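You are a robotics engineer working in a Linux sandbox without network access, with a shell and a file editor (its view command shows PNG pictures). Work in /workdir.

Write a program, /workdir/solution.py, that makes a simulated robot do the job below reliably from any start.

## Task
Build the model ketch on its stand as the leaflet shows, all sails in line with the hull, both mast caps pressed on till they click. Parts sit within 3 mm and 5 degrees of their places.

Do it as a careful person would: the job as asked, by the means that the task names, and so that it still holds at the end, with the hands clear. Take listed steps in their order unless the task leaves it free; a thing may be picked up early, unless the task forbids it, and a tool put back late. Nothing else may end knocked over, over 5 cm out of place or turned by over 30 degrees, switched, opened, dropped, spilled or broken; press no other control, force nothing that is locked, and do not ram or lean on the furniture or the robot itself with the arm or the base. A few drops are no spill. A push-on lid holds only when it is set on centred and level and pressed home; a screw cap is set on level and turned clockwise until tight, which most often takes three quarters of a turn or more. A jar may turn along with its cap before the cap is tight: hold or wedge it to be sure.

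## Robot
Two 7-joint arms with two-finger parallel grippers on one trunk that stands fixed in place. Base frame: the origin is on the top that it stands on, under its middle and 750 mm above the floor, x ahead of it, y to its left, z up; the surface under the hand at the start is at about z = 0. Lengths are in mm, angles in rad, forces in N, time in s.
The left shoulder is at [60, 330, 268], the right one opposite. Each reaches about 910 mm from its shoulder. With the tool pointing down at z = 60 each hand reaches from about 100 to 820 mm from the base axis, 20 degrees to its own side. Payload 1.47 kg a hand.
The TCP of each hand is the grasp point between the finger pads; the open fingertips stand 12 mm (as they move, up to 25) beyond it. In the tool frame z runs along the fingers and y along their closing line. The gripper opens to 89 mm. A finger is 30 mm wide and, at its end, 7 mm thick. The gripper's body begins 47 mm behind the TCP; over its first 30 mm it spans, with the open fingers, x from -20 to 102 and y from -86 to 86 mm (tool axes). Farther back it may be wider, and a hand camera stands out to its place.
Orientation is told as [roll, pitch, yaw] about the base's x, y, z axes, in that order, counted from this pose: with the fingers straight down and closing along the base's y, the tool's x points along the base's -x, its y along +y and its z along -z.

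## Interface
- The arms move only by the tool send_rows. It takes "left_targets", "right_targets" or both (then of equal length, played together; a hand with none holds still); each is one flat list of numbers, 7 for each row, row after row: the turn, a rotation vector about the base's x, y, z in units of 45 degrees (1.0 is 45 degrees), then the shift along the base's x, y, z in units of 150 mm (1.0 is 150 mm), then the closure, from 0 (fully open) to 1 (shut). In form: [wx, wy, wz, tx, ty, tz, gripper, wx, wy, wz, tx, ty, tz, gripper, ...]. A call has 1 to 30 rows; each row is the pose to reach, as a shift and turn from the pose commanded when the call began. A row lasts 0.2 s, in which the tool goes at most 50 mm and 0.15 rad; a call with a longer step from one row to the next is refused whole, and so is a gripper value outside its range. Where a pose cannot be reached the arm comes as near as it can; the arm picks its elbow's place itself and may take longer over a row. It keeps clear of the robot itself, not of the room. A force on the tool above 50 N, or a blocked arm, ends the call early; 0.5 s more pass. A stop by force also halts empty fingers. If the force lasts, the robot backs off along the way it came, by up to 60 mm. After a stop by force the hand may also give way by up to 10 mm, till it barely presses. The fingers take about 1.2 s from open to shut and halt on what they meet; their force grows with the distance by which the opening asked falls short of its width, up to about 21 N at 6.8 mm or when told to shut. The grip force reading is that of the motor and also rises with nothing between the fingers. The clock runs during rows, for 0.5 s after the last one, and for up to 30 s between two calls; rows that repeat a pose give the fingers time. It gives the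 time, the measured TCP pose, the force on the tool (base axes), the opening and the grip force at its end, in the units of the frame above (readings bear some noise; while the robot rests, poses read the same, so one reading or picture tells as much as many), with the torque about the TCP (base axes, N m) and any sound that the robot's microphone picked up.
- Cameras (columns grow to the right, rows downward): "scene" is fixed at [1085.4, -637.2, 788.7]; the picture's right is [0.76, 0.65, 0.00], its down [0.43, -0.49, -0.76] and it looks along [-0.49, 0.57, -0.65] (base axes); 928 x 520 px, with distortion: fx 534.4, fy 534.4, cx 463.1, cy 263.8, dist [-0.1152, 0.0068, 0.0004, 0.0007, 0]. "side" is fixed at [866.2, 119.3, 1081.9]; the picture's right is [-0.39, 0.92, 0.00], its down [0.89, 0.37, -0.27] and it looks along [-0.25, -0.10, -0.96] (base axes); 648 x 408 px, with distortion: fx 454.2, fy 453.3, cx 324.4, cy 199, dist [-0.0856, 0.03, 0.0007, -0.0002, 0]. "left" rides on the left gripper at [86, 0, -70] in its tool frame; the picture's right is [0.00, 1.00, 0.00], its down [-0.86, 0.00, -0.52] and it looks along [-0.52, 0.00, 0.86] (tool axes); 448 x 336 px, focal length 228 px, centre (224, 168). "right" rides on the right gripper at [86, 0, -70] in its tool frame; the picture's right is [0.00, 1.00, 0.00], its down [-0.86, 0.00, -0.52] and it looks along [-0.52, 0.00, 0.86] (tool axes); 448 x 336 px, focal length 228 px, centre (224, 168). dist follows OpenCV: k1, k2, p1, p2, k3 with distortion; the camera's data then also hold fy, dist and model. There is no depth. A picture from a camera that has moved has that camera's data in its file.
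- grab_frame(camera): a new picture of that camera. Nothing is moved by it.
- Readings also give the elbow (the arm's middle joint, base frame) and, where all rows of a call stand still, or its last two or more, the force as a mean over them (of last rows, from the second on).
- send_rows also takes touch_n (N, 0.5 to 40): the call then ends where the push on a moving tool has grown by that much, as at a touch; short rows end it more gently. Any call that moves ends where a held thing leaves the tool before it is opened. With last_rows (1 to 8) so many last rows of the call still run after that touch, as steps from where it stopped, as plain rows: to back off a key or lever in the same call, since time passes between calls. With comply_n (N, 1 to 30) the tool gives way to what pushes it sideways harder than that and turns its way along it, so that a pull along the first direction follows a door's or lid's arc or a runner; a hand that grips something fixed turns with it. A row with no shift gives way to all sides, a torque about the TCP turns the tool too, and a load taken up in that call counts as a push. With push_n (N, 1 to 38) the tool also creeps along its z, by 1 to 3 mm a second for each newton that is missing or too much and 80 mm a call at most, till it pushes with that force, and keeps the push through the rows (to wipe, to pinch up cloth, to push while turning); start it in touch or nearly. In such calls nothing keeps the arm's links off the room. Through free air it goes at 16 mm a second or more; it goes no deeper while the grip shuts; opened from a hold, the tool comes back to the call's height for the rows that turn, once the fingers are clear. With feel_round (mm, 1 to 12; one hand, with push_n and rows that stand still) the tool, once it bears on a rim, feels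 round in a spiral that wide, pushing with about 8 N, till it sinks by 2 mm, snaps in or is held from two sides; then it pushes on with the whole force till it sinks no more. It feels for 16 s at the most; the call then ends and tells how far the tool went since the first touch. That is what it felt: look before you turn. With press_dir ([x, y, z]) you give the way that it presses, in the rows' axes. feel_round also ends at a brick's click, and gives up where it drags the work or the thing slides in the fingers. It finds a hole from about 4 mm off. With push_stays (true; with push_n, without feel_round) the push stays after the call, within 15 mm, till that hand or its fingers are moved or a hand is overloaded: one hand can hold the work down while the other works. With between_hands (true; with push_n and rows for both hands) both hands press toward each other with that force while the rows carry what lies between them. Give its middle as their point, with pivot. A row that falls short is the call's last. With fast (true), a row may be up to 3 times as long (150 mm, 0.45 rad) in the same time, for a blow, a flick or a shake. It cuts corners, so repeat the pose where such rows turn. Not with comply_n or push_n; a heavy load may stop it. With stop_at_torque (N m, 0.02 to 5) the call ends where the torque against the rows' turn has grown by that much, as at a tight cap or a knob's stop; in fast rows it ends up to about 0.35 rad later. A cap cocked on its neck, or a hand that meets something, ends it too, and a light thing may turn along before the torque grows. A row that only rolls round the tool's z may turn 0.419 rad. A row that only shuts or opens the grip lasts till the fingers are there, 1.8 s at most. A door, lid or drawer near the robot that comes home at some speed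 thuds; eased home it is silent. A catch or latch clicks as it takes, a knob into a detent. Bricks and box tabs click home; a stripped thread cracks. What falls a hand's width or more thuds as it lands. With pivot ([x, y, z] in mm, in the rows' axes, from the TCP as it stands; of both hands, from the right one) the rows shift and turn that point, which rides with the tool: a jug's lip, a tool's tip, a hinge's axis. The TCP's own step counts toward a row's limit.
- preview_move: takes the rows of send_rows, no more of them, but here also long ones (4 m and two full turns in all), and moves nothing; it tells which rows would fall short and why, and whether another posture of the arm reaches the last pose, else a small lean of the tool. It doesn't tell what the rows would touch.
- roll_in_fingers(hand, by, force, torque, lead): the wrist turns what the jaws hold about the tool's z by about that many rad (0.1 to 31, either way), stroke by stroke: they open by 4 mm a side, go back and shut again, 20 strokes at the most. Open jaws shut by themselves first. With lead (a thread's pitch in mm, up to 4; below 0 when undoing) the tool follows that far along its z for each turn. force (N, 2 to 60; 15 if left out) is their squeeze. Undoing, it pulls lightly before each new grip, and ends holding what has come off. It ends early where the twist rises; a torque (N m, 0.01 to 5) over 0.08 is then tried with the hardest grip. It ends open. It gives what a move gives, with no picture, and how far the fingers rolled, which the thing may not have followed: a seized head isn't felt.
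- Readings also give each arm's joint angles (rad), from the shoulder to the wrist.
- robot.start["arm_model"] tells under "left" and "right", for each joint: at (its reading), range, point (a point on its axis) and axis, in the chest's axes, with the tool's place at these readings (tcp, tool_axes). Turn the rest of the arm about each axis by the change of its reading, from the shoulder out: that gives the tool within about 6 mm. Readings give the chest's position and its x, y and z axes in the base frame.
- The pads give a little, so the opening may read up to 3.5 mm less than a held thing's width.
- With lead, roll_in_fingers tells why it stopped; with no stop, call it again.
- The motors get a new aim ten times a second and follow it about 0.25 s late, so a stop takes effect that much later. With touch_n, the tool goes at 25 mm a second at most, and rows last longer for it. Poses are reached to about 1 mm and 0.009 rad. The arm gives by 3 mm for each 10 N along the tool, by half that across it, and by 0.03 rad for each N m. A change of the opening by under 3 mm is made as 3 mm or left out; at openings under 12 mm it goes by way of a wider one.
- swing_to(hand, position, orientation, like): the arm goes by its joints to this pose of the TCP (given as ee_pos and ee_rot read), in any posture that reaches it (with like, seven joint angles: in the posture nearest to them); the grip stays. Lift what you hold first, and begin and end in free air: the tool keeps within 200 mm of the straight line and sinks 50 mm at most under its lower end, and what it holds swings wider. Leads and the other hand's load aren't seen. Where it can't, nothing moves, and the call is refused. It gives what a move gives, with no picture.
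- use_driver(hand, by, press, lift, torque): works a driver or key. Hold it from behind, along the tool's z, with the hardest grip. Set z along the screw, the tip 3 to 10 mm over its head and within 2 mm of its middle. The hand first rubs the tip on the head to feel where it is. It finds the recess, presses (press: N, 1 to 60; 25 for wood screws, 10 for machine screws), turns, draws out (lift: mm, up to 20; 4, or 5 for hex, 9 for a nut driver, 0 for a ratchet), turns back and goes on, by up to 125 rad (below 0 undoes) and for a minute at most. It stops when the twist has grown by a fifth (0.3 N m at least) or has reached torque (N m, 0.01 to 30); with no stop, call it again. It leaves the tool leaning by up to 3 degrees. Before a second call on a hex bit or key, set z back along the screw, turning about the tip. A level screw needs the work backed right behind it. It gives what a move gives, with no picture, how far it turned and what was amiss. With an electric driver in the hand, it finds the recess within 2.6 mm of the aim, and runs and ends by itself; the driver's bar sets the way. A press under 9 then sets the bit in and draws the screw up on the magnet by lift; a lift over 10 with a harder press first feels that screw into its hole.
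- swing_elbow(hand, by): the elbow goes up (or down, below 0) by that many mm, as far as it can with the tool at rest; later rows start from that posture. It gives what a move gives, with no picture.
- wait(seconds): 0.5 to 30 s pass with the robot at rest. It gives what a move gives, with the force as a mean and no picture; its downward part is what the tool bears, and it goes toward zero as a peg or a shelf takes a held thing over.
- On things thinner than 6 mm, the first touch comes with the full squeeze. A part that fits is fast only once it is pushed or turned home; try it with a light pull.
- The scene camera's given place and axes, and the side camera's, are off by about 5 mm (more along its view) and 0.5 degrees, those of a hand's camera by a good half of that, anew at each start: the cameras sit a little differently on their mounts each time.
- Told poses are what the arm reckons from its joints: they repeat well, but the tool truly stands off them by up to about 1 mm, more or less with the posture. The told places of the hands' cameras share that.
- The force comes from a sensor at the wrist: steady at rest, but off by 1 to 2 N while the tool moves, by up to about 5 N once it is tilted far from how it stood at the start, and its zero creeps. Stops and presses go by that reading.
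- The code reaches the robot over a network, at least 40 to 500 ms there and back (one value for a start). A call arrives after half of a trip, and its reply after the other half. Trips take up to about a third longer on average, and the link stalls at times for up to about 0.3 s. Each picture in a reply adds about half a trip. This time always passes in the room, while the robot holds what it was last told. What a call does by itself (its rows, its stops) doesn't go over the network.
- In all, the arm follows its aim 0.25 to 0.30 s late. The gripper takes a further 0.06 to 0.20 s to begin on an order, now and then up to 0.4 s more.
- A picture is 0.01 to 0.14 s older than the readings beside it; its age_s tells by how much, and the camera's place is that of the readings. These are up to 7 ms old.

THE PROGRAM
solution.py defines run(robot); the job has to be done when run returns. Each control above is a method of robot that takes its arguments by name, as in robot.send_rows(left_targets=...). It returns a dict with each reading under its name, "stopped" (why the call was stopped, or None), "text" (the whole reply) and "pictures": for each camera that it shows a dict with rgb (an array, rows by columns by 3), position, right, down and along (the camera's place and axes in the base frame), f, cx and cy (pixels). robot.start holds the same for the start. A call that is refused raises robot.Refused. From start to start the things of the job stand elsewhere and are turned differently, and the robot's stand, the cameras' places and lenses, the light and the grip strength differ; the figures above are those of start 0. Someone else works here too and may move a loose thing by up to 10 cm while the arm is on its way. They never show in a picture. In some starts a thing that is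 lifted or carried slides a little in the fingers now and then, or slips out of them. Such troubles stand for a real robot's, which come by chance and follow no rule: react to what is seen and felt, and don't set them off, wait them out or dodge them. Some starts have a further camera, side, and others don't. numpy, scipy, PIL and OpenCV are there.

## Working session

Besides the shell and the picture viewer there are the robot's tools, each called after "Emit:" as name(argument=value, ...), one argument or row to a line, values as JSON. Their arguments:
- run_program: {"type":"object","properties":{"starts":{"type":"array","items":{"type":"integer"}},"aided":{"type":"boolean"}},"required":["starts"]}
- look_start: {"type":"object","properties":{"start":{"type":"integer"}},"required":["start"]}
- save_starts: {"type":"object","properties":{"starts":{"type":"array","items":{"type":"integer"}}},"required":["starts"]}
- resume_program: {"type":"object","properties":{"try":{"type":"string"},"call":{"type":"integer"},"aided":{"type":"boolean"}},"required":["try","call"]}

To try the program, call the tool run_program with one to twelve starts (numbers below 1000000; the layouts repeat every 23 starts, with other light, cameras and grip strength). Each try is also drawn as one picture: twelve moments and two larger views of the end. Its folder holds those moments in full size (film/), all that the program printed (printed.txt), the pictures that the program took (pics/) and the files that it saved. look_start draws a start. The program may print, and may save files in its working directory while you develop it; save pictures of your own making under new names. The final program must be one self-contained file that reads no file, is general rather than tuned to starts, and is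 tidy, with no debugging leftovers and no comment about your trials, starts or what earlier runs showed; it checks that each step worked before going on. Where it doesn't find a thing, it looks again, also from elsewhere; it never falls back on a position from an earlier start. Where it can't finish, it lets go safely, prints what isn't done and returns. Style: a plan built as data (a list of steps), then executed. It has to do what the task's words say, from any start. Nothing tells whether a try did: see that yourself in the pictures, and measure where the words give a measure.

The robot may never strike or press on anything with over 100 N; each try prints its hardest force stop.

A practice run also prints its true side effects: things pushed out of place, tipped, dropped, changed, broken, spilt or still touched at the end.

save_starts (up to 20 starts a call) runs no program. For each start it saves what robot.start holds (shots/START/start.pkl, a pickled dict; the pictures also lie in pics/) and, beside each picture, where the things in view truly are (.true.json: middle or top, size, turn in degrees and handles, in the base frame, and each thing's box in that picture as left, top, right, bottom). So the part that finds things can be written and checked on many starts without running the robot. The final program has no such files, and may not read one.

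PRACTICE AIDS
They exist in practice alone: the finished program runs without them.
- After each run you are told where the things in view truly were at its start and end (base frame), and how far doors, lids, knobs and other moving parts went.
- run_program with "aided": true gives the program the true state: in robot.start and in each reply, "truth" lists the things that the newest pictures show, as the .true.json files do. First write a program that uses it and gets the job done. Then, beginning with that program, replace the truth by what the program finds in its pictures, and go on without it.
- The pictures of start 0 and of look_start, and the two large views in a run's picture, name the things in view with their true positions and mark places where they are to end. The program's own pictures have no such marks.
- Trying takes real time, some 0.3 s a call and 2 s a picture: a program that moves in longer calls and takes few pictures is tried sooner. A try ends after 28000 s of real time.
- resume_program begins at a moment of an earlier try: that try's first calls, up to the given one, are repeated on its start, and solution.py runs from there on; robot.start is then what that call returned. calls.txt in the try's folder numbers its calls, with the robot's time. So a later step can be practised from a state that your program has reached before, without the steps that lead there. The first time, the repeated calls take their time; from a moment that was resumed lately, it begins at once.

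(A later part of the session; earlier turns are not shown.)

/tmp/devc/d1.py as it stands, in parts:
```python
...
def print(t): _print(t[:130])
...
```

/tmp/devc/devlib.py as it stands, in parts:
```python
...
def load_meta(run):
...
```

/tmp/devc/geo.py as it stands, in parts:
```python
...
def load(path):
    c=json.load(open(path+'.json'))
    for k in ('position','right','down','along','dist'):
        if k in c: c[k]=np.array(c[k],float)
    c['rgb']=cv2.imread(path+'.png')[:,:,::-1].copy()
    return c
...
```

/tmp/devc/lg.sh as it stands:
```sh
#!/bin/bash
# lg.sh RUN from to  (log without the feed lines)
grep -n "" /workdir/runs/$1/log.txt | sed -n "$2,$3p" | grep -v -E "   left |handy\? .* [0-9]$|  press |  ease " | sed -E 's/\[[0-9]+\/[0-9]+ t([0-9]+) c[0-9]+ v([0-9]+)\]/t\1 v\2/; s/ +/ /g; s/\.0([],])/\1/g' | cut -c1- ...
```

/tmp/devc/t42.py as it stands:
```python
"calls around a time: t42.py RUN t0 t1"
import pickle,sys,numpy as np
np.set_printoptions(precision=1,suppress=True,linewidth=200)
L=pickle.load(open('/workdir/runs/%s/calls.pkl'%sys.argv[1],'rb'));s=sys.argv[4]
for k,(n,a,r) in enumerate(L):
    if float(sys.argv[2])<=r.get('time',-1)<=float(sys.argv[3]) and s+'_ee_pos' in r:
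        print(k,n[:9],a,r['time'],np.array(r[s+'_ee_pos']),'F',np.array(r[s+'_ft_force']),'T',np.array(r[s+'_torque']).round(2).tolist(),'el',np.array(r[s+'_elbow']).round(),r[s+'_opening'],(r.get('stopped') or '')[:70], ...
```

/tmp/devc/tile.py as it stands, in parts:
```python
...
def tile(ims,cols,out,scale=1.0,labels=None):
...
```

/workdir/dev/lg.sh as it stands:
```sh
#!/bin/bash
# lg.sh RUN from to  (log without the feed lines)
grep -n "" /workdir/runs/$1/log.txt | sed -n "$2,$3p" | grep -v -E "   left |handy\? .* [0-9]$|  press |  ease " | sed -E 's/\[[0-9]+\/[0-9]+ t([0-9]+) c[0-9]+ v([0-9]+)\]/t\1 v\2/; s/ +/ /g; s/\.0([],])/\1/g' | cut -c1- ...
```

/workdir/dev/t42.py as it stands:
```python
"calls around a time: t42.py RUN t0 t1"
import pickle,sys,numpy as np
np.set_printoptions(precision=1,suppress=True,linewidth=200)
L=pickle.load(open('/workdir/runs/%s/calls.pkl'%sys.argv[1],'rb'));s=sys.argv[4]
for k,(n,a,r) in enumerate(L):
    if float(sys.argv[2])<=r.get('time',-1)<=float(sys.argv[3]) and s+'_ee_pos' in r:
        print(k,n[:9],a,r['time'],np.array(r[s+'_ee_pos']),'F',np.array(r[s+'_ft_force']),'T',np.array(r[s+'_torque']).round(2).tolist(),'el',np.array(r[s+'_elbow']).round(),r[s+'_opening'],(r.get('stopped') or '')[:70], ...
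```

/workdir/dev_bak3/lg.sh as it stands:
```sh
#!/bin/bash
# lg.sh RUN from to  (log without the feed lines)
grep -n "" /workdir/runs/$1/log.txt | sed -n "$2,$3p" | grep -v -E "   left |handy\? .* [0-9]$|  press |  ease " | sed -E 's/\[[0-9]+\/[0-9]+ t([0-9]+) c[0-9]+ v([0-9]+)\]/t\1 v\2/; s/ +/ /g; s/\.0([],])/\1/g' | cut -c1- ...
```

```bash
cd /workdir; cat /tmp/w/a.txt | cut -c1-150; dev/lg.sh 032_start5 17 125 190 | grep -v -E "lead|review"
```

```text
red hull [-0.  0. -1.] 8>0 d0(3s) | d0(0s) | d0(0s)
red hull [-0.  -0.7 -0.7] 18>0 d0(2s) | 24>0 d0(2s) | 21>0 d2(3s)
red hull [-0.   0.7 -0.7] 20>0 d1(2s) | 25>0 d0(2s) | 25>0 d0(2s)
red hull [0.  0.4 0.9] R12+7(21s) | R12+5+4(17s) | R12+5+4(18s)
red hull [-0.  -0.4  0.9] R11+7(22s) | R12+3+4(18s) | R12+5+4(24s)
blue hull [ 0.  0. -1.] d0(3s) | d0(2s) | d0(2s)
blue hull [-0.   1.  -0.1] 15>0 d1(7s) | 12>0 d1(2s) | R7+6(17s)
blue hull [-0.  -1.  -0.1] R7+6(18s) | R6+6(24s) | 11>0 d0(8s)
blue hull [0.  0.7 0.7] FAIL@73,126(18s) | FAIL@179,142(17s) | FAIL@111,151(15s)
blue hull [-0.  -0.7  0.7] FAIL@262,159(13s) | R16+5(48s) | FAIL@132,169(5s)
cask [ 0.7 -0.7  0. ] 10>0 d2(84s) | FAIL@-4,170(78s) | 12>0 d2(43s)
cask [ 0.  0. -1.] d2(8s) | d8(27s) | d5(27s)
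cask [-0. -0.  1.] 11>90 13>0 d2(124s) | 9>90 15>90 d16(307s) | 18>90 d16(135s)
main cap [ 0.7  0.7 -0. ] FAIL@9,-179(106s) | 16>90 d15(40s) | d16(8s)
main cap [ 0.  0. -1.] d5(21s) | d5(21s) | d5(11s)
main cap [0. 0. 1.] FAIL@56,15(53s) | 7>90 d15(194s) | 8>90 d13(147s)
lifebuoy [-0. -0. -1.] d9(5s) | d16(7s) | d8(13s)
bowsprit [-0. -0. -1.] 10>0 d13(4s) | d15(3s) | d15(1s)
short mast [ 1.  -0.2  0. ] d15(4s) | d15(4s) | d15(4s)
long mast [-0.9 -0.5 -0. ] d15(4s) | 13>90 d15(20s) | d16(5s)
rudder [ 0.   1.  -0.1] FAIL@-12,-151(5s) | R13+14(6s) | R10+14(7s)
17:t194 v17 == fit red hull
19:t237 v19 examined red hull ground 2 views 0.82 (0.84) at [ 825.2 -328.6 27.2] hd 90.0 tilt 0.1 TRUE [825, -330, 28] 90.0 0
20:t237 v19 handy? red hull None
21:t237 v19 stopovers [19] enough 27
22:t237 v19 take red hull right cost 19.1 tilt 22 grasp [ 3.8 3.2 35.3] z [ 0.25 -0.28 -0.93] x [-0.97 0. -0.26] open 72
23:t260 v20 hover 0.80 at [ 825.2 -328.5 27.2] hd 90.0 tilt 0.0 TRUE [825, -330, 28] 90.0 0
24:t271 v21 gripped 52.7 force [ 0. -2.2 2.9]
25:t275 v23 wide 0.19 0.85
26:t275 v23 held [0.19 0.2 ] gain [0.1 0.16] opening 52.7 moved [-0.7 1.5 -0.1] [-16.2 0.3 2.9] force [-0.3 -0.6 -0.4]
27:t289 v24 held [0.84 0.81] gain [-0. 0.] opening 52.7 moved [-0.1 -0. -0. ] [-0. -0. 0.1] force [-0.5 -0.4 -0.7]
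32:t335 v26 examined blue hull ground 2 views 0.57 (0.58) at [822.7 118.2 34.9] hd 89.9 tilt 1.0 TRUE [823, 120, 34] 90.0 0
33:t335 v26 handy? blue hull None
35:t335 v26 handy? bowsprit 10
37:t370 v28 examined cask ground 2 views 0.67 (0.67) at [672. 40.2 20.9] hd 11.3 tilt 0.2 TRUE [672, 40, 21] 33.0 0
38:t370 v28 handy? cask None
39:t370 v28 stopovers [4] enough 14
40:t370 v28 take cask left cost 2.0 tilt 7 grasp [-2.1 0. 31.9] z [ 0.13 0. -0.99] x [-0.99 0. -0.13] open 34.1
41:t392 v29 hover 0.54 at [671.9 40.2 20.9] hd -90.2 tilt 0.2 TRUE [672, 40, 21] 33.0 0
42:t399 v30 gripped 16.1 force [ 0.4 -0.3 0.1]
43:t403 v32 held [0.65 0.51] gain [0.01 0. ] opening 16.1 moved [-0. -0. -0.3] [ 0.2 -0.2 -0. ] force [ 0.2 -0.3 -0.3]
44:t413 v33 held [0.43 0.5 ] gain [ 0.02 -0. ] opening 16.1 moved [-0. 0. -0.] [ 0. 0.2 -0. ] force [ 0.1 -0.3 0.1]
55:t457 v35 examined lifebuoy ground 2 views 0.54 (0.60) at [856.2 -76.5 15.1] hd 11.8 tilt 0.0 TRUE [856, -77, 15] 157.0 0
56:t457 v35 handy? lifebuoy None
64:t511 v37 examined mizzen cap ground 2 views 0.54 (0.55) at [700.2 209.3 18.3] hd 50.7 tilt 90.0 TRUE [669, 103, 18] -166.0 90
65:t511 v37 handy? mizzen cap 18
66:t511 v37 stopovers [19, 19, 18] enough 19
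67:t511 v37 take mizzen cap left cost 5.3 tilt 0 grasp [21. 0. 7.] z [-1. -0. -0.] x [ 0. 0. -1.] open 33.1
68:t550 v38 hover 0.51 at [700.6 209.4 18.3] hd -38.4 tilt 90.0 TRUE [669, 103, 18] -166.0 90
69:t557 v39 gripped 14.9 force [ 0.3 -0.3 -0.1]
70:t561 v41 held [0.32 0.3 ] gain [0.06 0.06] opening 14.9 moved [-0.1 -0. -0.2] [-0. 0. -0.] force [ 0. -0.1 -0.1]
71:t572 v42 held [0.33 0.3 ] gain [0.01 0.06] opening 14.9 moved [-0. -0. -0.2] [-0. 0.2 -0. ] force [ 0.3 -0.1 -0.1]
73:t586 v42 handy? mizzen cap 13
75:t603 v44 examined main cap ground 2 views 0.59 (0.59) at [669.1 103.3 18.3] hd -165.0 tilt 90.0 TRUE [669, 103, 18] -166.0 90
76:t603 v44 handy? main cap None
77:t603 v44 stopovers [31, 28, 103] enough 36
78:t603 v44 take main cap left cost 12.7 tilt 8 grasp [17.4 14.4 9.5] z [-0.61 -0.79 0. ] x [ 0.79 -0.61 0. ] open 37.0
79:t628 v45 hover 0.55 at [669.1 103.4 18.3] hd 14.9 tilt 90.0 TRUE [669, 103, 18] -166.0 90
80:t636 v46 gripped 18.9 force [ 0.4 0. -0.1]
81:t640 v48 held [0.58 0.53] gain [0.04 0.03] opening 18.9 moved [-0.2 0.1 -0. ] [-0. 0. 0.] force [ 0.3 -0.1 -0.2]
82:t656 v49 held [0.44 0.55] gain [ 0.02 -0.03] opening 18.9 moved [-0.2 0.1 0. ] [ 0. 0. -0.] force [ 0.1 -0.2 -0.2]
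87:t672 v49 handy? main cap 15
89:t690 v51 examined red hull ground 2 views 0.85 (0.86) at [ 449.2 -515.2 17.4] hd 90.1 tilt 0.2 TRUE [449, -516, 17] 90.0 0
90:t690 v51 take red hull right cost 0.3 tilt 8 grasp [-4.3 0. 31.9] z [ 0.13 0. -0.99] x [-0.99 0. -0.13] open 72
91:t695 v52 hover 0.83 at [ 449.3 -515.3 17. ] hd 90.1 tilt 0.2 TRUE [449, -516, 17] 90.0 0
92:t703 v53 gripped 51.5 force [ 0.6 -0.6 0.3]
93:t707 v55 wide 0.06 0.43
94:t707 v55 SETBACK the red hull cannot be made out in the hand
96:t767 v58 held [0.46 0.37] gain [0.02 0.02] opening 51.5 moved [ 0.1 0. -0.1] [ 0. -0.4 -0.1] force [ 0.2 -0.5 -0.5]
101:t811 v60 examined blue hull ground 2 views 0.56 (0.57) at [822.5 118.3 34.8] hd 90.0 tilt 0.9 TRUE [823, 120, 34] 90.0 0
102:t811 v60 handy? blue hull None
104:t843 v62 examined lifebuoy ground 2 views 0.54 (0.59) at [856. -76.7 15.4] hd 11.9 tilt 0.0 TRUE [856, -77, 15] 157.0 0
105:t843 v62 handy? lifebuoy None
109:t902 v66 examined red hull ground 4 views 0.31 (0.32) at [ 448.3 -520.2 17.3] hd 92.2 tilt 0.4 TRUE [449, -568, 17] 88.0 0
110:t921 v70 search red hull 4 views perch 0 [0.84, -0.11, -0.34, -0.38]
112:t934 v72 examined red hull ground 2 views 0.82 (0.86) at [ 448.9 -566.6 17.4] hd 88.2 tilt 0.1 TRUE [449, -568, 17] 88.0 0
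113:t934 v72 take red hull right cost 0.2 tilt 7 grasp [-4.3 0. 31.9] z [ 0.13 0. -0.99] x [-0.99 0. -0.13] open 72
114:t946 v73 hover 0.82 at [ 448.8 -566.5 17. ] hd 88.2 tilt 0.1 TRUE [449, -568, 17] 88.0 0
115:t954 v74 gripped 53.6 force [ 0.1 -0.3 0. ]
116:t958 v76 held [0.86 0.86] gain [-0. -0.] opening 53.6 moved [ 0. -0. 0.] [ 0.4 -0. 0.2] force [ 0.1 -0.3 -1.5]
117:t967 v77 held [0.84 0.85] gain [-0. -0.] opening 53.6 moved [ 0. -0. 0.] [ 0.5 -0. 0.2] force [ 0. -0.4 -1.3]
118:t967 v77 seat 0.73 0.73 0.00 moved [-0.5 0.3 -0. ] [0. 0. 0.1]
119:t970 v78 held [0.85 0.86] gain [-0. -0.] opening 53.6 moved [ 0. -0. 0.1] [ 0.4 -0. 0.2] force [ 0. 0.1 -1.1]
120:t970 v78 seat 0.72 0.41 0.44 moved [ 0. 0. -0.] [0.1 0. 0.1]
121:t974 v79 held [0.86 0.85] gain [-0. -0.] opening 53.6 moved [ 0. -0. 0.] [ 0.4 -0. 0.2] force [ 0. -0.4 -1.4]
122:t974 v79 seat 0.71 0.50 0.62 moved [ 0.1 0.1 -0.1] [ 0.1 -0. 0.1]
```

```bash
cd /workdir; n=$(grep -n "== fit mizzen cap" runs/032_start7/log.txt | cut -d: -f1); grep -n "" runs/032_start7/log.txt | sed -n "$n,\$p" | sed -E 's/\[[0-9]+\/[0-9]+ t([0-9]+) c[0-9]+ v([0-9]+)\]/t\1 v\2/; s/ +/ /g; s/\.0([],])/\1/g' | cut -c1-170 | grep -v -E "lead|review" | head -100
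```

```text
380:t1842 v235 == fit mizzen cap
381:t1863 v237 seat 0.48 0.38 0.39 moved [-0.6 -0.5 0.2] [0.3 0.1 0. ]
383:t1889 v239 examined mizzen cap ground 2 views 0.64 (0.68) at [557.7 110. 18.6] hd -12.3 tilt 90.0 TRUE [430, 80, 18] -129.0 87
384:t1889 v239 take mizzen cap left cost 14.6 tilt 45 grasp [22.6 0. 15.5] z [-0.71 -0. -0.71] x [ 0.71 0. -0.71] open 33.1
385:t1903 v240 hover 0.58 at [557.8 110.4 18.6] hd 136.8 tilt 90.0 TRUE [430, 80, 18] -129.0 87
386:t1909 v241 gripped 14.9 force [-0.6 0.3 -1.2]
387:t1912 v243 held [0.39 0.33] gain [0.17 0.18] opening 14.9 moved [ 0.1 -0. -0.2] [-0. -0.3 0. ] force [-0.7 0.4 -1.8]
388:t1925 v244 held [0.3 0.31] gain [0.02 0.03] opening 14.9 moved [0.2 0.1 0. ] [-0. -0.1 0. ] force [-1.5 1.6 0.3]
389:t1925 v244 seat 0.53 0.61 0.63 moved [-0.1 0.6 0.3] [0.4 0.1 0. ]
390:t1928 v245 held [0.31 0.33] gain [0.24 0.18] opening 14.9 moved [ 0.1 0.1 -0.1] [ 0. -0.2 -0. ] force [-1.8 1.4 0.2]
391:t1928 v245 seat 0.55 0.58 0.57 moved [ 0. -0.2 0.2] [-0. 0.2 -0. ]
392:t1931 v246 held [0.13 0.32] gain [ 0.23 -0.14] SLID opening 14.9 moved [ 2.9 -0.1 -1.7] [ 0.1 2. -0.1] force [-1.5 1.9 0.5]
393:t1931 v246 seat 0.59 0.63 0.63 moved [0. 0. 0.] [0. 0.1 0. ]
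394:t1935 v246 left 8.4 against 1.1 across [ 0.1 -0.4 -0. ] aside [ 0. -0. -0.] None
395:t1936 v246 left 8.1 against 3.2 across [-0. -0.4 -0. ] aside [ 0.1 -0.1 -0. ] None
396:t1938 v246 left 8.2 against 3.2 across [-0. -0.2 -0. ] aside [1.1 1. 0. ] None
397:t1940 v246 left 8.2 against 2.4 across [-0. 0.2 0. ] aside [ 1. -1.1 -0. ] None
398:t1941 v246 left 8.0 against 3.9 across [-0. -0.1 -0. ] aside [ 1. -1.1 -0. ] None
399:t1943 v246 left 8.0 against 3.1 across [-0. 0. 0.] aside [-1.1 -1. -0. ] None
400:t1945 v246 left 8.1 against 3.3 across [-0.1 -0.2 -0. ] aside [-1. 1.1 0. ] None
401:t1946 v246 left 8.2 against 3.5 across [-0.2 0.1 0. ] aside [2.1 1.9 0. ] None
402:t1948 v246 left 8.2 against 3.3 across [-0.1 0. 0. ] aside [ 2.8 -0.2 -0. ] None
403:t1950 v246 left 7.9 against 3.9 across [-0.4 0. 0. ] aside [ 1.9 -2.1 -0.1] None
404:t1952 v246 left 7.9 against 3.4 across [0.1 0.2 0. ] aside [-0.2 -2.8 -0.1] None
405:t1954 v246 left 7.8 against 3.7 across [-0.1 0.1 0. ] aside [-2.1 -1.9 -0. ] None
406:t1956 v246 left 7.8 against 4.7 across [ 0.7 -0. -0. ] aside [-2.8 0.2 0. ] None
407:t1958 v246 left 7.7 against 4.2 across [ 0. -0.3 -0. ] aside [-1.9 2.1 0.1] None
408:t1960 v246 left 8.0 against 3.8 across [-0.2 -0.1 0. ] aside [0.2 2.8 0.1] None
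409:t1961 v247 held [0.42 0.23] gain [-0.01 0.03] opening 14.9 moved [-0.6 0.1 -0.4] [ 0. -0.4 -0. ] force [-1.8 1.5 4.1]
410:t1961 v247 seat 0.51 0.20 0.63 MOVED moved [ 0.7 1.9 -0.3] [-1.2 0.5 -0. ]
411:t1961 v247 fed False short 8.8 rel [ 0.2 0.2 11.6]
412:t1966 v248 held [0.49 0.25] gain [-0.06 -0.16] opening 14.9 moved [-0.5 0.2 -0.4] [-0. -0.4 0. ] force [-1.4 1.6 0.5]
413:t1966 v248 seat 0.57 0.57 0.00 moved [ 0.9 -0.3 -0.2] [0.3 0.5 0. ]
414:t1968 v249 held [0.56 0.25] gain [0.02 0.03] opening 14.9 moved [-0.5 0.1 -0.4] [-0. -0.4 0. ] force [-1.5 1.5 0.5]
415:t1968 v249 seat 0.64 0.64 0.62 moved [-0.8 -0.3 0.1] [0.2 0.1 0. ]
416:t1971 v250 held [0.55 0.24] gain [ 0.04 -0.01] opening 14.9 moved [-0.5 0.1 -0.4] [-0. -0.4 0. ] force [-1.4 1.7 0.6]
417:t1971 v250 seat 0.64 0.63 0.63 moved [-0.2 -0.1 0.1] [0.1 0.2 0. ]
418:t1975 v250 left 9.3 against 2.6 across [-0.3 0.2 0. ] aside [0. 0. 0.] None
419:t1977 v250 left 9.2 against 2.4 across [-0.4 0.2 0. ] aside [-0.6 1.4 0.1] None
420:t1978 v250 left 9.0 against 3.6 across [-0.6 -0. 0. ] aside [-0.7 1.4 0.1] None
421:t1980 v250 left 9.2 against 3.3 across [-0.2 0.3 0. ] aside [ 1.4 0.6 -0. ] None
422:t1982 v250 left 8.7 against 3.1 across [-0.4 0.2 0. ] aside [ 0.6 -1.4 -0.1] None
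423:t1985 v250 left 8.7 against 4.5 across [-0.5 0. 0. ] aside [-1.4 -0.6 0. ] None
424:t1987 v250 left 8.7 against 4.3 across [-0.3 -0.1 0. ] aside [-1.1 2.6 0.1] None
425:t1988 v250 left 8.5 against 4.7 across [-0.4 -0.1 0. ] aside [1. 2.6 0. ] None
426:t1990 v250 left 8.1 against 4.3 across [-0.5 0.3 0. ] aside [ 2.6 1.1 -0.1] None
427:t1992 v250 left 8.0 against 4.8 across [-0.6 0. 0. ] aside [ 2.6 -1. -0.1] None
428:t1994 v250 left 7.6 against 4.8 across [-0.1 0.3 0. ] aside [ 1.1 -2.6 -0.1] None
429:t1996 v250 left 7.0 against 4.9 across [-0.4 0. 0. ] aside [-1. -2.6 -0. ] None
430:t1998 v250 left 6.9 against 4.5 across [-0.7 -0.3 0. ] aside [-2.6 -1.1 0.1] None
431:t1999 v251 held [0.27 0.32] gain [ 0.14 -0.11] SLID opening 14.9 moved [-0.4 0.2 -0.9] [-0. -1.2 0. ] force [-1.8 1.2 5.2]
432:t1999 v251 seat 0.51 0.07 0.11 moved [-0. 0. 0.] [-0. 0.1 0. ]
433:t1999 v251 fed True short 6.8 rel [-0.8 2.5 9.6]
434:t2002 v251 SETBACK the mizzen cap does not go in
436:t2062 v254 held [0.36 0.33] gain [0.2 0.09] opening 14.9 moved [ 0.1 0. -0. ] [ 0. -0.2 -0. ] force [-1.3 1.4 -0.4]
437:t2069 v254 left 2.0 against 2.4 across [ 0. -0.8 0. ] aside [ 0. -0. 0.] None
438:t2070 v254 left 2.0 against 4.8 across [1.3 0.7 0. ] aside [ 0. -0.3 0. ] None
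439:t2111 v256 SETBACK the arm falls short
441:t2163 v260 seat 0.50 0.42 0.42 moved [-2.8 -1.5 -0.2] [ 0.8 -2.3 0. ]
442:t2239 v270 search mizzen cap 10 views perch 0 [0.23, 0.22, 0.19, 0.11, 0.09, 0.08]
444:t2259 v272 examined mizzen cap ground 2 views 0.05 (0.14) at [518.2 384.2 7.3] hd 2.9 tilt 90.0 TRUE [431, 80, 18] -129.0 87
446:t2286 v274 examined mizzen cap ground 2 views 0.09 (0.23) at [ 693.3 -224.1 18.4] hd 123.4 tilt 90.0 TRUE [431, 80, 18] -129.0 87
448:t2310 v276 examined mizzen cap ground 2 views 0.18 (0.25) at [399.8 386.6 3.3] hd 11.4 tilt 79.4 TRUE [431, 80, 18] -129.0 87
449:t2433 v293 search mizzen cap 17 views perch 0 [0.25, 0.11, 0.09, 0.09, 0.05, 0.04]
451:t2458 v295 examined mizzen cap ground 2 views 0.20 (0.28) at [364. -50.4 4.8] hd -41.3 tilt 81.0 TRUE [431, 80, 18] -129.0 87
453:t2481 v297 examined mizzen cap ground 2 views 0.09 (0.26) at [ 659.1 -337.5 18.3] hd -9.1 tilt 90.0 TRUE [431, 80, 18] -129.0 87
454:t2481 v297 SETBACK the mizzen cap is nowhere to be seen
456:t2530 v301 seat 0.50 0.39 0.39 moved [-0.2 -0.1 -0. ] [-0.2 -0.1 0. ]
457:t2530 v301 SETBACK dev: no more searching
459:t2578 v305 seat 0.47 0.37 0.38 moved [ 0.1 0. -0.2] [-0.2 -0. 0. ]
460:t2578 v305 SETBACK dev: no more searching
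462:t2626 v309 seat 0.48 0.40 0.41 moved [-0.1 0.2 0.2] [-0. -0.1 0. ]
463:t2626 v309 SETBACK dev: no more searching
465:t2674 v313 seat 0.48 0.38 0.39 moved [-0. -0. -0.2] [ 0. -0. 0.]
466:t2674 v313 SETBACK dev: no more searching
468:t2712 v315 END
```

```bash
cd /workdir/dev; cat show.py | head -30; python show.py 032_start7 '(245,245),(246,246),(247,247),(250,250),(251,251),(254,254)' 'mizzen cap,short mast,small sail' 1 448 336 1 3 2>&1 | tail -3; python t42.py 032_start7 2062 2115 left | cut -c1-210
```

```text
"show.py RUN 'v1,v2' 'names' [scale w h lines]"
from devlib import *
SH={'stand':STAND,'board':BOARD,'holders':HOLDERS,'leaflet':LEAFLET,**{n:k.shape for n,k in KINDS.items()}}
def bodies_at(L,k):
    return {n:Body(p,SH[n],n,c) for n,(p,c,*_) in L[k]['state']['bodies'].items() if p is not None}
if __name__=='__main__':
    L,V=load_meta(sys.argv[1]);ks=eval('['+sys.argv[2]+']');names=sys.argv[3].split(',')
    a=[float(x) for x in sys.argv[4:]]+[None]*5;sc=a[0] or 3;w=int(a[1] or 150);h=int(a[2] or 130);mode=a[3] if a[3] is not None else 2
    ims=[];lab=[]
    for k in ks:
        k,j=k if isinstance(k,tuple) else (k,k)
        B=bodies_at(L,j);bs=[B[n] for n in names if n in B and B[n].carrier in (None,V[k].side)]
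        for lines in {2:(False,True),1:(True,),0:(False,)}[mode]:
            ims.append(overlay(V[k],bs,fingers_of(V[k]),sc,(w,h),1.25,lines));lab.append(k)
    tile(ims,int(a[4] or max(1,1800//(w*sc))),'/workdir/v/a.png',1,lab)
1454 send_rows {} 2062.1 [113.5 -69.4  50. ] F [-1.3  1.4 -0.4] T [-0.22, -0.17, -0.05] el [ 84. 245. 552.] 14.9  
1456 send_rows {} 2063.2 [113.5 -69.5  50. ] F [-0.9  1.2 -0.5] T [-0.19, -0.12, -0.04] el [ 84. 245. 552.] 14.9  
1457 send_rows {'touch_n': 3} 2064.2 [113.4 -69.7  41.6] F [-1.1  1.4  0. ] T [-0.22, -0.15, -0.05] el [ 87. 239. 550.] 14.9  
1458 send_rows {} 2065.2 [113.4 -69.7  41.8] F [-1.2  1.3  0.1] T [-0.2, -0.16, -0.04] el [ 87. 239. 550.] 14.9  
1459 send_rows {} 2066.1 [113.4 -69.7  39.6] F [-1.   1.2 -0.3] T [-0.19, -0.13, -0.04] el [ 88. 237. 550.] 14.9  
1460 send_rows {} 2067.0 [113.4 -69.5  37.5] F [-1.   1.2 -0.6] T [-0.2, -0.13, -0.04] el [ 89. 236. 549.] 14.9  
1461 send_rows {} 2067.8 [113.5 -69.8  35.1] F [-0.9  1.2 -0.4] T [-0.2, -0.11, -0.03] el [ 90. 234. 548.] 14.9  
1462 send_rows {} 2068.7 [113.3 -69.6  33.1] F [-0.9  1.3 -0.5] T [-0.2, -0.12, -0.04] el [ 90. 232. 548.] 14.9  
1463 send_rows {} 2069.8 [113.6 -69.9  32. ] F [-1.2  0.5  2.5] T [-0.26, -0.13, -0.06] el [ 91. 232. 547.] 14.9  
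1464 send_rows {} 2070.6 [113.5 -69.9  32. ] F [0.1 2.  4.9] T [-0.23, -0.2, -0.03] el [ 91. 231. 547.] 14.9  
1465 send_rows {} 2071.5 [113.4 -70.   32. ] F [0.  1.9 4.8] T [-0.23, -0.19, -0.03] el [ 91. 231. 547.] 14.9  
1466 send_rows {} 2073.3 [113.3 -69.7  32. ] F [-0.9  1.2 -0.3] T [-0.2, -0.12, -0.04] el [ 91. 231. 547.] 23.5  
1467 send_rows {} 2074.8 [113.  -69.9  90.1] F [-1.   1.2 -0.4] T [-0.2, -0.12, -0.04] el [ 69. 273. 560.] 23.5  
1468 send_rows {} 2076.6 [113.1 -70.   90.2] F [-1.   1.3 -0.4] T [-0.21, -0.13, -0.04] el [ 70. 273. 560.] 79.9  
1469 send_rows {} 2078.6 [ 74.4 -96.4 221. ] F [-0.9  1.3 -0.1] T [-0.18, -0.09, -0.02] el [ 65. 282. 562.] 79.9  
1470 send_rows {} 2079.7 [ 74.4 -96.8 220.6] F [-0.6  1.1 -0.5] T [-0.16, -0.05, -0.02] el [ 66. 280. 561.] 79.9  
1472 send_rows {} 2081.1 [ 74.3 -96.7 299.5] F [-1.1  1.1 -0.6] T [-0.15, -0.11, -0.04] el [ 61. 291. 563.] 79.9  
1473 send_rows {} 2083.6 [218.8 139.6 318.4] F [-0.9  1.  -0.4] T [-0.15, -0.11, -0.04] el [-45. 427. 529.] 79.9  
1474 send_rows {} 2087.4 [363.3 375.7 336.6] F [-1.1  1.2 -0.4] T [-0.19, -0.14, -0.04] el [-56. 378. 538.] 79.9  
1475 send_rows {} 2088.4 [389.7 419.3 340. ] F [-1.   1.2 -0.2] T [-0.2, -0.13, -0.04] el [-32. 371. 548.] 79.9  
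1476 send_rows {} 2089.3 [389.5 419.  340.1] F [-1.   1.1 -0.2] T [-0.18, -0.13, -0.04] el [-33. 371. 548.] 79.9  
1477 send_rows {} 2091.6 [390.  420.2 340.7] F [-1.4  1.1 -0.4] T [-0.19, -0.19, -0.04] el [-32. 371. 548.] 79.9  
1478 send_rows {} 2093.8 [390.  420.1 340.8] F [-1.4  1.1 -0.4] T [-0.19, -0.19, -0.04] el [-32. 371. 548.] 79.9  
1479 send_rows {} 2095.7 [390.  420.1 340.8] F [-1.5  1.1 -0.5] T [-0.18, -0.2, -0.04] el [-32. 371. 548.] 79.9  
1480 send_rows {} 2096.7 [390.  420.1 340.8] F [-1.4  1.1 -0.4] T [-0.18, -0.19, -0.04] el [-32. 371. 548.] 79.9  
1482 swing_elb {'hand': 'right', 'by': np.float64(37.98064183318121)} 2098.1 [390.  420.2 340.8] F [-1.4  1.1 -0.5] T [-0.18, -0.2, -0.04] el [-32. 370. 548.] 79.9  
1483 send_rows {} 2099.6 [390.  420.1 340.8] F [-1.4  1.1 -0.5] T [-0.18, -0.18, -0.04] el [-32. 371. 548.] 79.9  
1484 send_rows {} 2103.4 [390.  420.2 340.8] F [-1.5  1.3 -0.4] T [-0.2, -0.2, -0.04] el [-32. 370. 548.] 79.9  
1485 swing_elb {'hand': 'right', 'by': np.float64(43.63765731919989)} 2104.7 [390.  420.2 340.8] F [-1.4  1.2 -0.4] T [-0.2, -0.2, -0.04] el [-32. 370. 548.] 79.9  
1486 send_rows {} 2107.1 [390.  420.1 340.8] F [-1.5  1.3 -0.3] T [-0.21, -0.2, -0.04] el [-32. 371. 548.] 79.9  
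1487 swing_elb {'hand': 'right', 'by': np.float64(28.79738359500459)} 2108.2 [390.  420.1 340.8] F [-1.4  1.3 -0.4] T [-0.2, -0.19, -0.04] el [-32. 371. 548.] 79.9  
1488 send_rows {} 2109.3 [390.  420.2 340.8] F [-1.5  1.2 -0.5] T [-0.2, -0.19, -0.04] el [-32. 371. 548.] 79.9  
1489 send_rows {} 2110.4 [390.  420.1 340.8] F [-1.4  1.2 -0.5] T [-0.2, -0.2, -0.04] el [-32. 370. 548.] 79.9  
1490 send_rows {} 2111.2 [390.  420.2 340.8] F [-1.5  1.1 -0.4] T [-0.19, -0.2, -0.04] el [-32. 371. 548.] 79.9  
1491 send_rows {} 2112.7 [390.  420.1 340.8] F [-1.5  1.3 -0.4] T [-0.21, -0.2, -0.04] el [-32. 371. 548.] 79.9  
1492 send_rows {} 2114.0 [390.  420.1 340.8] F [-1.5  1.3 -0.5] T [-0.21, -0.21, -0.04] el [-32. 371. 548.] 79.9  
```

View /workdir/v/a.png

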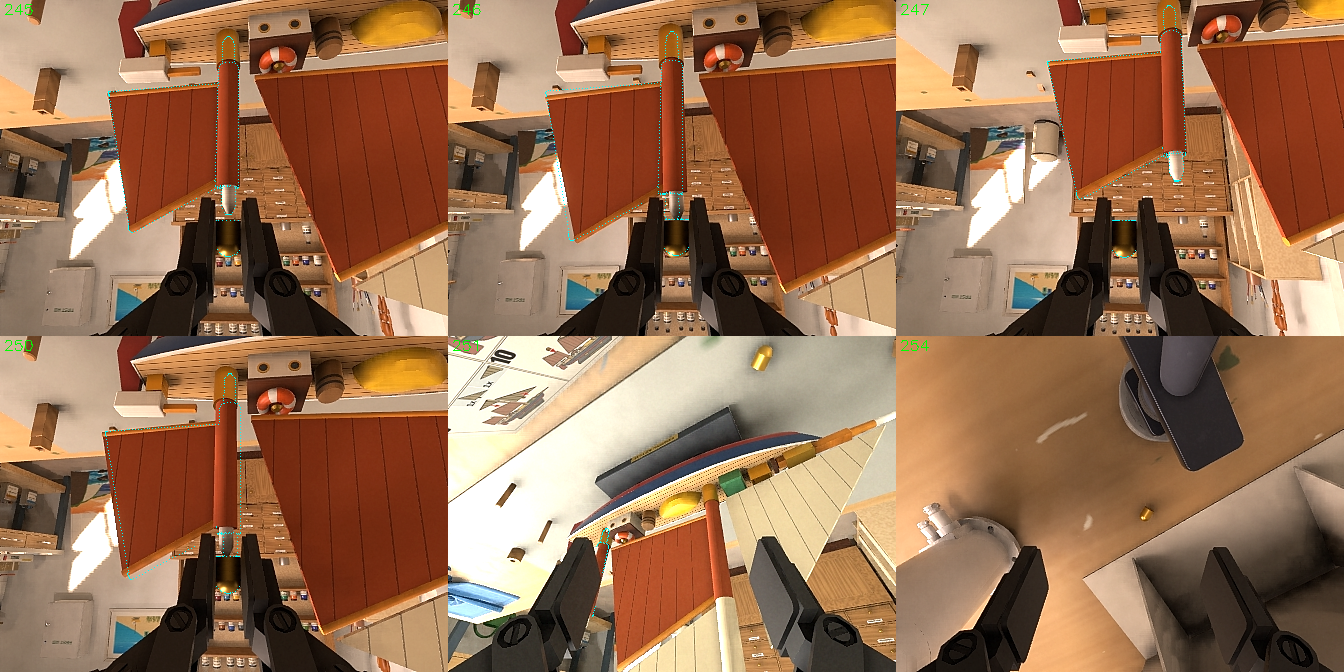

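```bash
cd /workdir/dev; python - <<'E'
from show import *
L,V=load_meta('032_start7');ims=[];lab=[]
for k in (241,244,245,246,249,250):
    im=V[k].rgb[170:270,190:260];im=np.clip((im/255.)**0.6*255,0,255).astype(np.uint8)
    ims.append(cv2.resize(im,None,fx=3.4,fy=3.4,interpolation=cv2.INTER_CUBIC));lab.append(k)
tile(ims,6,'/workdir/v/a.png',1,lab)
E
cd ..; for r in 032_start4 032_start10 030_start1 030_start14; do grep -A40 -E "== fit (mizzen|main) cap" runs/$r/log.txt | grep -E "take .* cap|fed |left [0-9]|HEARD" | sed -E 's/\[[0-9]+\/[0-9]+ t([0-9]+) c[0-9]+ v([0-9]+)\]/v\2/; s/ +/ /g; s/aside.*//' | cut -c1-110|head -16; done
```

```text
v198 take mizzen cap right cost 14.8 tilt 45 grasp [22.6 0. 15.5] z [-0.71 -0. -0.71] x [ 0.71 0. -0.71] open 
v205 left 1.7 against -0.2 across [-0.4 -0.4 -0. ] 
v205 fed True short -1.3 rel [-0. 0.3 1.1]
v207 HEARD snap
v211 take main cap right cost 13.8 tilt 37 grasp [23.5 0. 12.4] z [-0.79 0. -0.61] x [-0.61 0. 0.79] open 33.1
v218 fed True short -2.9 rel [ 0.3 -0.3 -0.3]
v220 HEARD snap
v200 take mizzen cap right cost 15.9 tilt 22 grasp [24.1 0. 6.2] z [-0.92 0. -0.38] x [-0.38 0. 0.92] open 33.
v207 fed True short -1.5 rel [-0.6 -0.1 1. ]
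v209 HEARD snap
v213 take main cap left cost 13.8 tilt 45 grasp [-22.6 0. 15.5] z [ 0.71 0. -0.71] x [-0.71 0. -0.71] open 33.
v220 left 5.9 against 0.1 across [ 0.4 -0.6 -0. ] 
v220 fed True short -2.6 rel [-0.2 0.1 0. ]
v220 HEARD snap
v228 take mizzen cap right cost 16.6 tilt 22 grasp [23.2 0. 5.8] z [-0.92 0. -0.38] x [-0.38 0. 0.92] open 33.
v235 fed True short -2.3 rel [ 0.4 -0.3 0.2]
v237 HEARD snap
v241 take main cap left cost 14.6 tilt 27 grasp [-20.3 0. 15.4] z [ 0.92 0. -0.38] x [-0.38 0. -0.92] open 33.
v248 fed True short -2.1 rel [-0.2 -0.6 0.4]
v250 reach in left 0.2 tilt 5
v250 HEARD snap
v194 take mizzen cap right cost 13.3 tilt 45 grasp [-22.6 0. 15.5] z [ 0.71 0. -0.71] x [-0.71 0. -0.71] open 
v201 left 7.9 against 0.7 across [-0.3 0.2 0. ] 
v201 fed True short -2.0 rel [0. 0.1 0.5]
v203 HEARD snap
v207 take main cap left cost 14.9 tilt 22 grasp [23.2 0. 5.8] z [-0.92 0. -0.38] x [-0.38 0. 0.92] open 33.1
v214 fed True short -1.5 rel [-0.5 -0.8 1.1]
v216 reach in left 0.0 tilt 0
v216 HEARD snap
```

View /workdir/v/a.png

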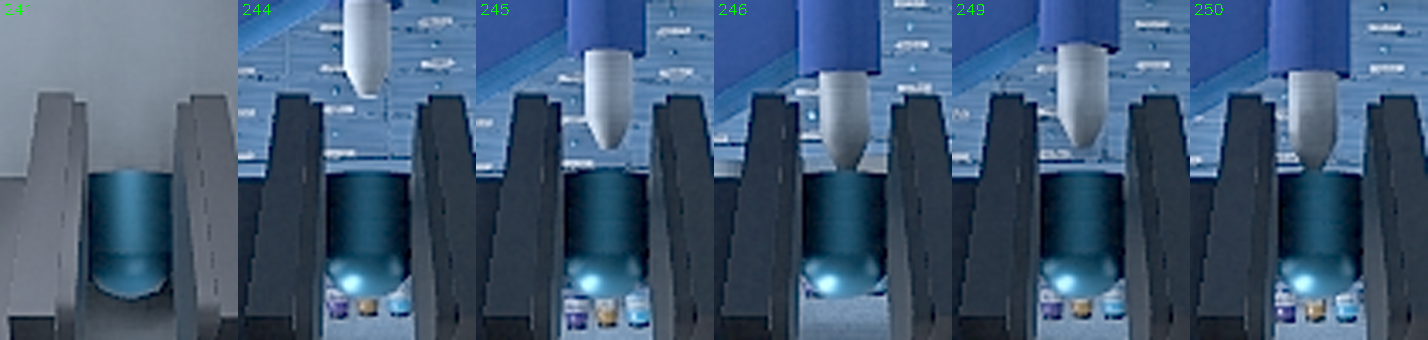

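```bash
cd /workdir; dev/lg.sh 032_start5 126 150 150 | grep -v -E "lead|review"; cd dev; python t42.py 032_start5 1030 1050 left | cut -c1-230 | tail -8;  python t42.py 032_start5 1030 1050 right | cut -c1-230 | tail -8; python - <<'E'
import pickle
L=pickle.load(open('/workdir/runs/032_start5/calls.pkl','rb'))
print([(k,v) for k,v in L[521][2].items() if 'joint' in k or 'rot' in k or k not in L[100][2]])
E
sed -n '519,524p' ../runs/032_start5/calls.txt | cut -c1-200
```

```text
129:t986 v79 fed True short -0.6 rel [ 0.2 -0.7 -0.6]
130:t999 v81 seat 0.73 0.60 0.61 moved [ 0.6 -0.5 0.3] [-0.1 -0. -0.1]
131:t999 v81 examined red hull seat 2 views 0.85 (0.85) at [ 650. -108.1 57.6] hd 90.3 tilt 0.2 TRUE [650, -109, 58] 90.0 0
132:t999 v81 error red hull [ 0.7 0.1 -0.5] 0.3 [0.2 0.1 0.2]
133:t999 v81 == fit blue hull
135:t1026 v83 examined blue hull ground 2 views 0.57 (0.58) at [822.4 118.5 35.1] hd 89.9 tilt 0.9 TRUE [823, 120, 34] 90.0 0
136:t1026 v83 handy? blue hull None
137:t1048 v83 SETBACK the arm falls short
140:t1091 v87 examined blue hull ground 2 views 0.57 (0.58) at [822.4 118.6 35.1] hd 89.9 tilt 1.0 TRUE [823, 120, 34] 90.0 0
141:t1091 v87 handy? blue hull None
143:t1121 v89 examined lifebuoy ground 2 views 0.54 (0.60) at [856.1 -76.6 15.4] hd 12.1 tilt 0.1 TRUE [856, -77, 15] 157.0 0
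144:t1121 v89 handy? lifebuoy None
146:t1163 v91 examined blue hull ground 2 views 0.57 (0.57) at [822.7 118.4 35. ] hd 90.0 tilt 1.0 TRUE [823, 120, 34] 90.0 0
147:t1163 v91 SETBACK no grasp serves for the blue hull
150:t1207 v95 examined blue hull ground 2 views 0.58 (0.58) at [822.5 118.4 35.1] hd 89.9 tilt 0.9 TRUE [823, 120, 34] 90.0 0
517 send_rows {} 1038.5 [521.2 261.3 289.4] F [ 0.6 -0.3 -0.2] T [0.06, 0.09, 0.01] el [ 78. 324. 565.] 80.0  
518 send_rows {} 1040.4 [389.8 419.8 339.8] F [ 0.3 -0.2  0.4] T [0.03, 0.04, -0.01] el [-26. 334. 553.] 80.0  
519 send_rows {} 1042.9 [389.9 419.8 339.7] F [ 0.4 -0.4  0.3] T [0.07, 0.07, -0.01] el [-26. 334. 553.] 80.0  
520 send_rows {} 1046.1 [389.9 419.8 339.6] F [ 0.4 -0.4  0.5] T [0.07, 0.07, 0.0] el [-26. 334. 553.] 80.0  
521 send_rows {} 1047.1 [389.8 419.7 339.7] F [ 0.2 -0.4  0.3] T [0.06, 0.04, 0.0] el [-26. 334. 553.] 80.0  
522 send_rows {} 1048.1 [389.9 419.8 339.6] F [ 0.4 -0.6  0.3] T [0.1, 0.07, 0.0] el [-26. 334. 553.] 80.0  
523 send_rows {} 1049.7 [389.9 419.9 339.6] F [ 0.3 -0.6  0.5] T [0.09, 0.06, 0.0] el [-26. 334. 553.] 80.0  
517 send_rows {} 1038.5 [ 390.1 -420.   338.1] F [ 0.  -0.1 -0.7] T [-0.02, -0.01, 0.02] el [ -33. -370.  548.] 80.3  
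518 send_rows {} 1040.4 [ 390.  -420.2  338.1] F [ 0.2  0.1 -0.9] T [-0.04, 0.01, 0.03] el [ -33. -370.  548.] 80.3  
519 send_rows {} 1042.9 [ 596.8 -266.9  226.7] F [-0.1 -0.3 -0.7] T [0.05, -0.05, 0.04] el [ 137. -318.  555.] 80.3  
520 send_rows {} 1046.1 [ 803.2 -114.4  116.1] F [-0.7 -0.2 -1. ] T [0.04, -0.16, 0.01] el [ 307. -243.  409.] 80.3  
521 send_rows {} 1047.1 [830.4 -95.7 104.6] F [-0.8 -0.7  0.5] T [0.04, -0.13, 0.02] el [ 324. -237.  369.] 80.3  
522 send_rows {} 1048.1 [827.9 -94.5  97.4] F [-0.6 -0.2 -0.8] T [0.03, -0.15, 0.0] el [ 324. -238.  369.] 80.3  
523 send_rows {} 1049.7 [ 801.2 -109.9  148.7] F [-0.4 -0.2 -1.5] T [0.06, -0.16, 0.03] el [ 297. -240.  425.] 80.3  
[('left_ee_rot', [0.004, 0.002, 1.572]), ('left_joint angles', [-0.056, -0.468, -0.162, 2.159, -0.072, 1.449, -1.761]), ('right_ee_rot', [0.005, 0.525, -2.615]), ('right_joint angles', [0.37, 1.049, -0.171, 0.998, 0.433, 0.62, -0.496]), ("right joints allow a turn about the tool's z of", [3.665, -2.967])]
519 1040.4 s send_rows
520 1042.9 s send_rows
521 1046.1 s send_rows
522 1047.1 s send_rows
523 1048.1 s send_rows
524 1049.7 s send_rows
```

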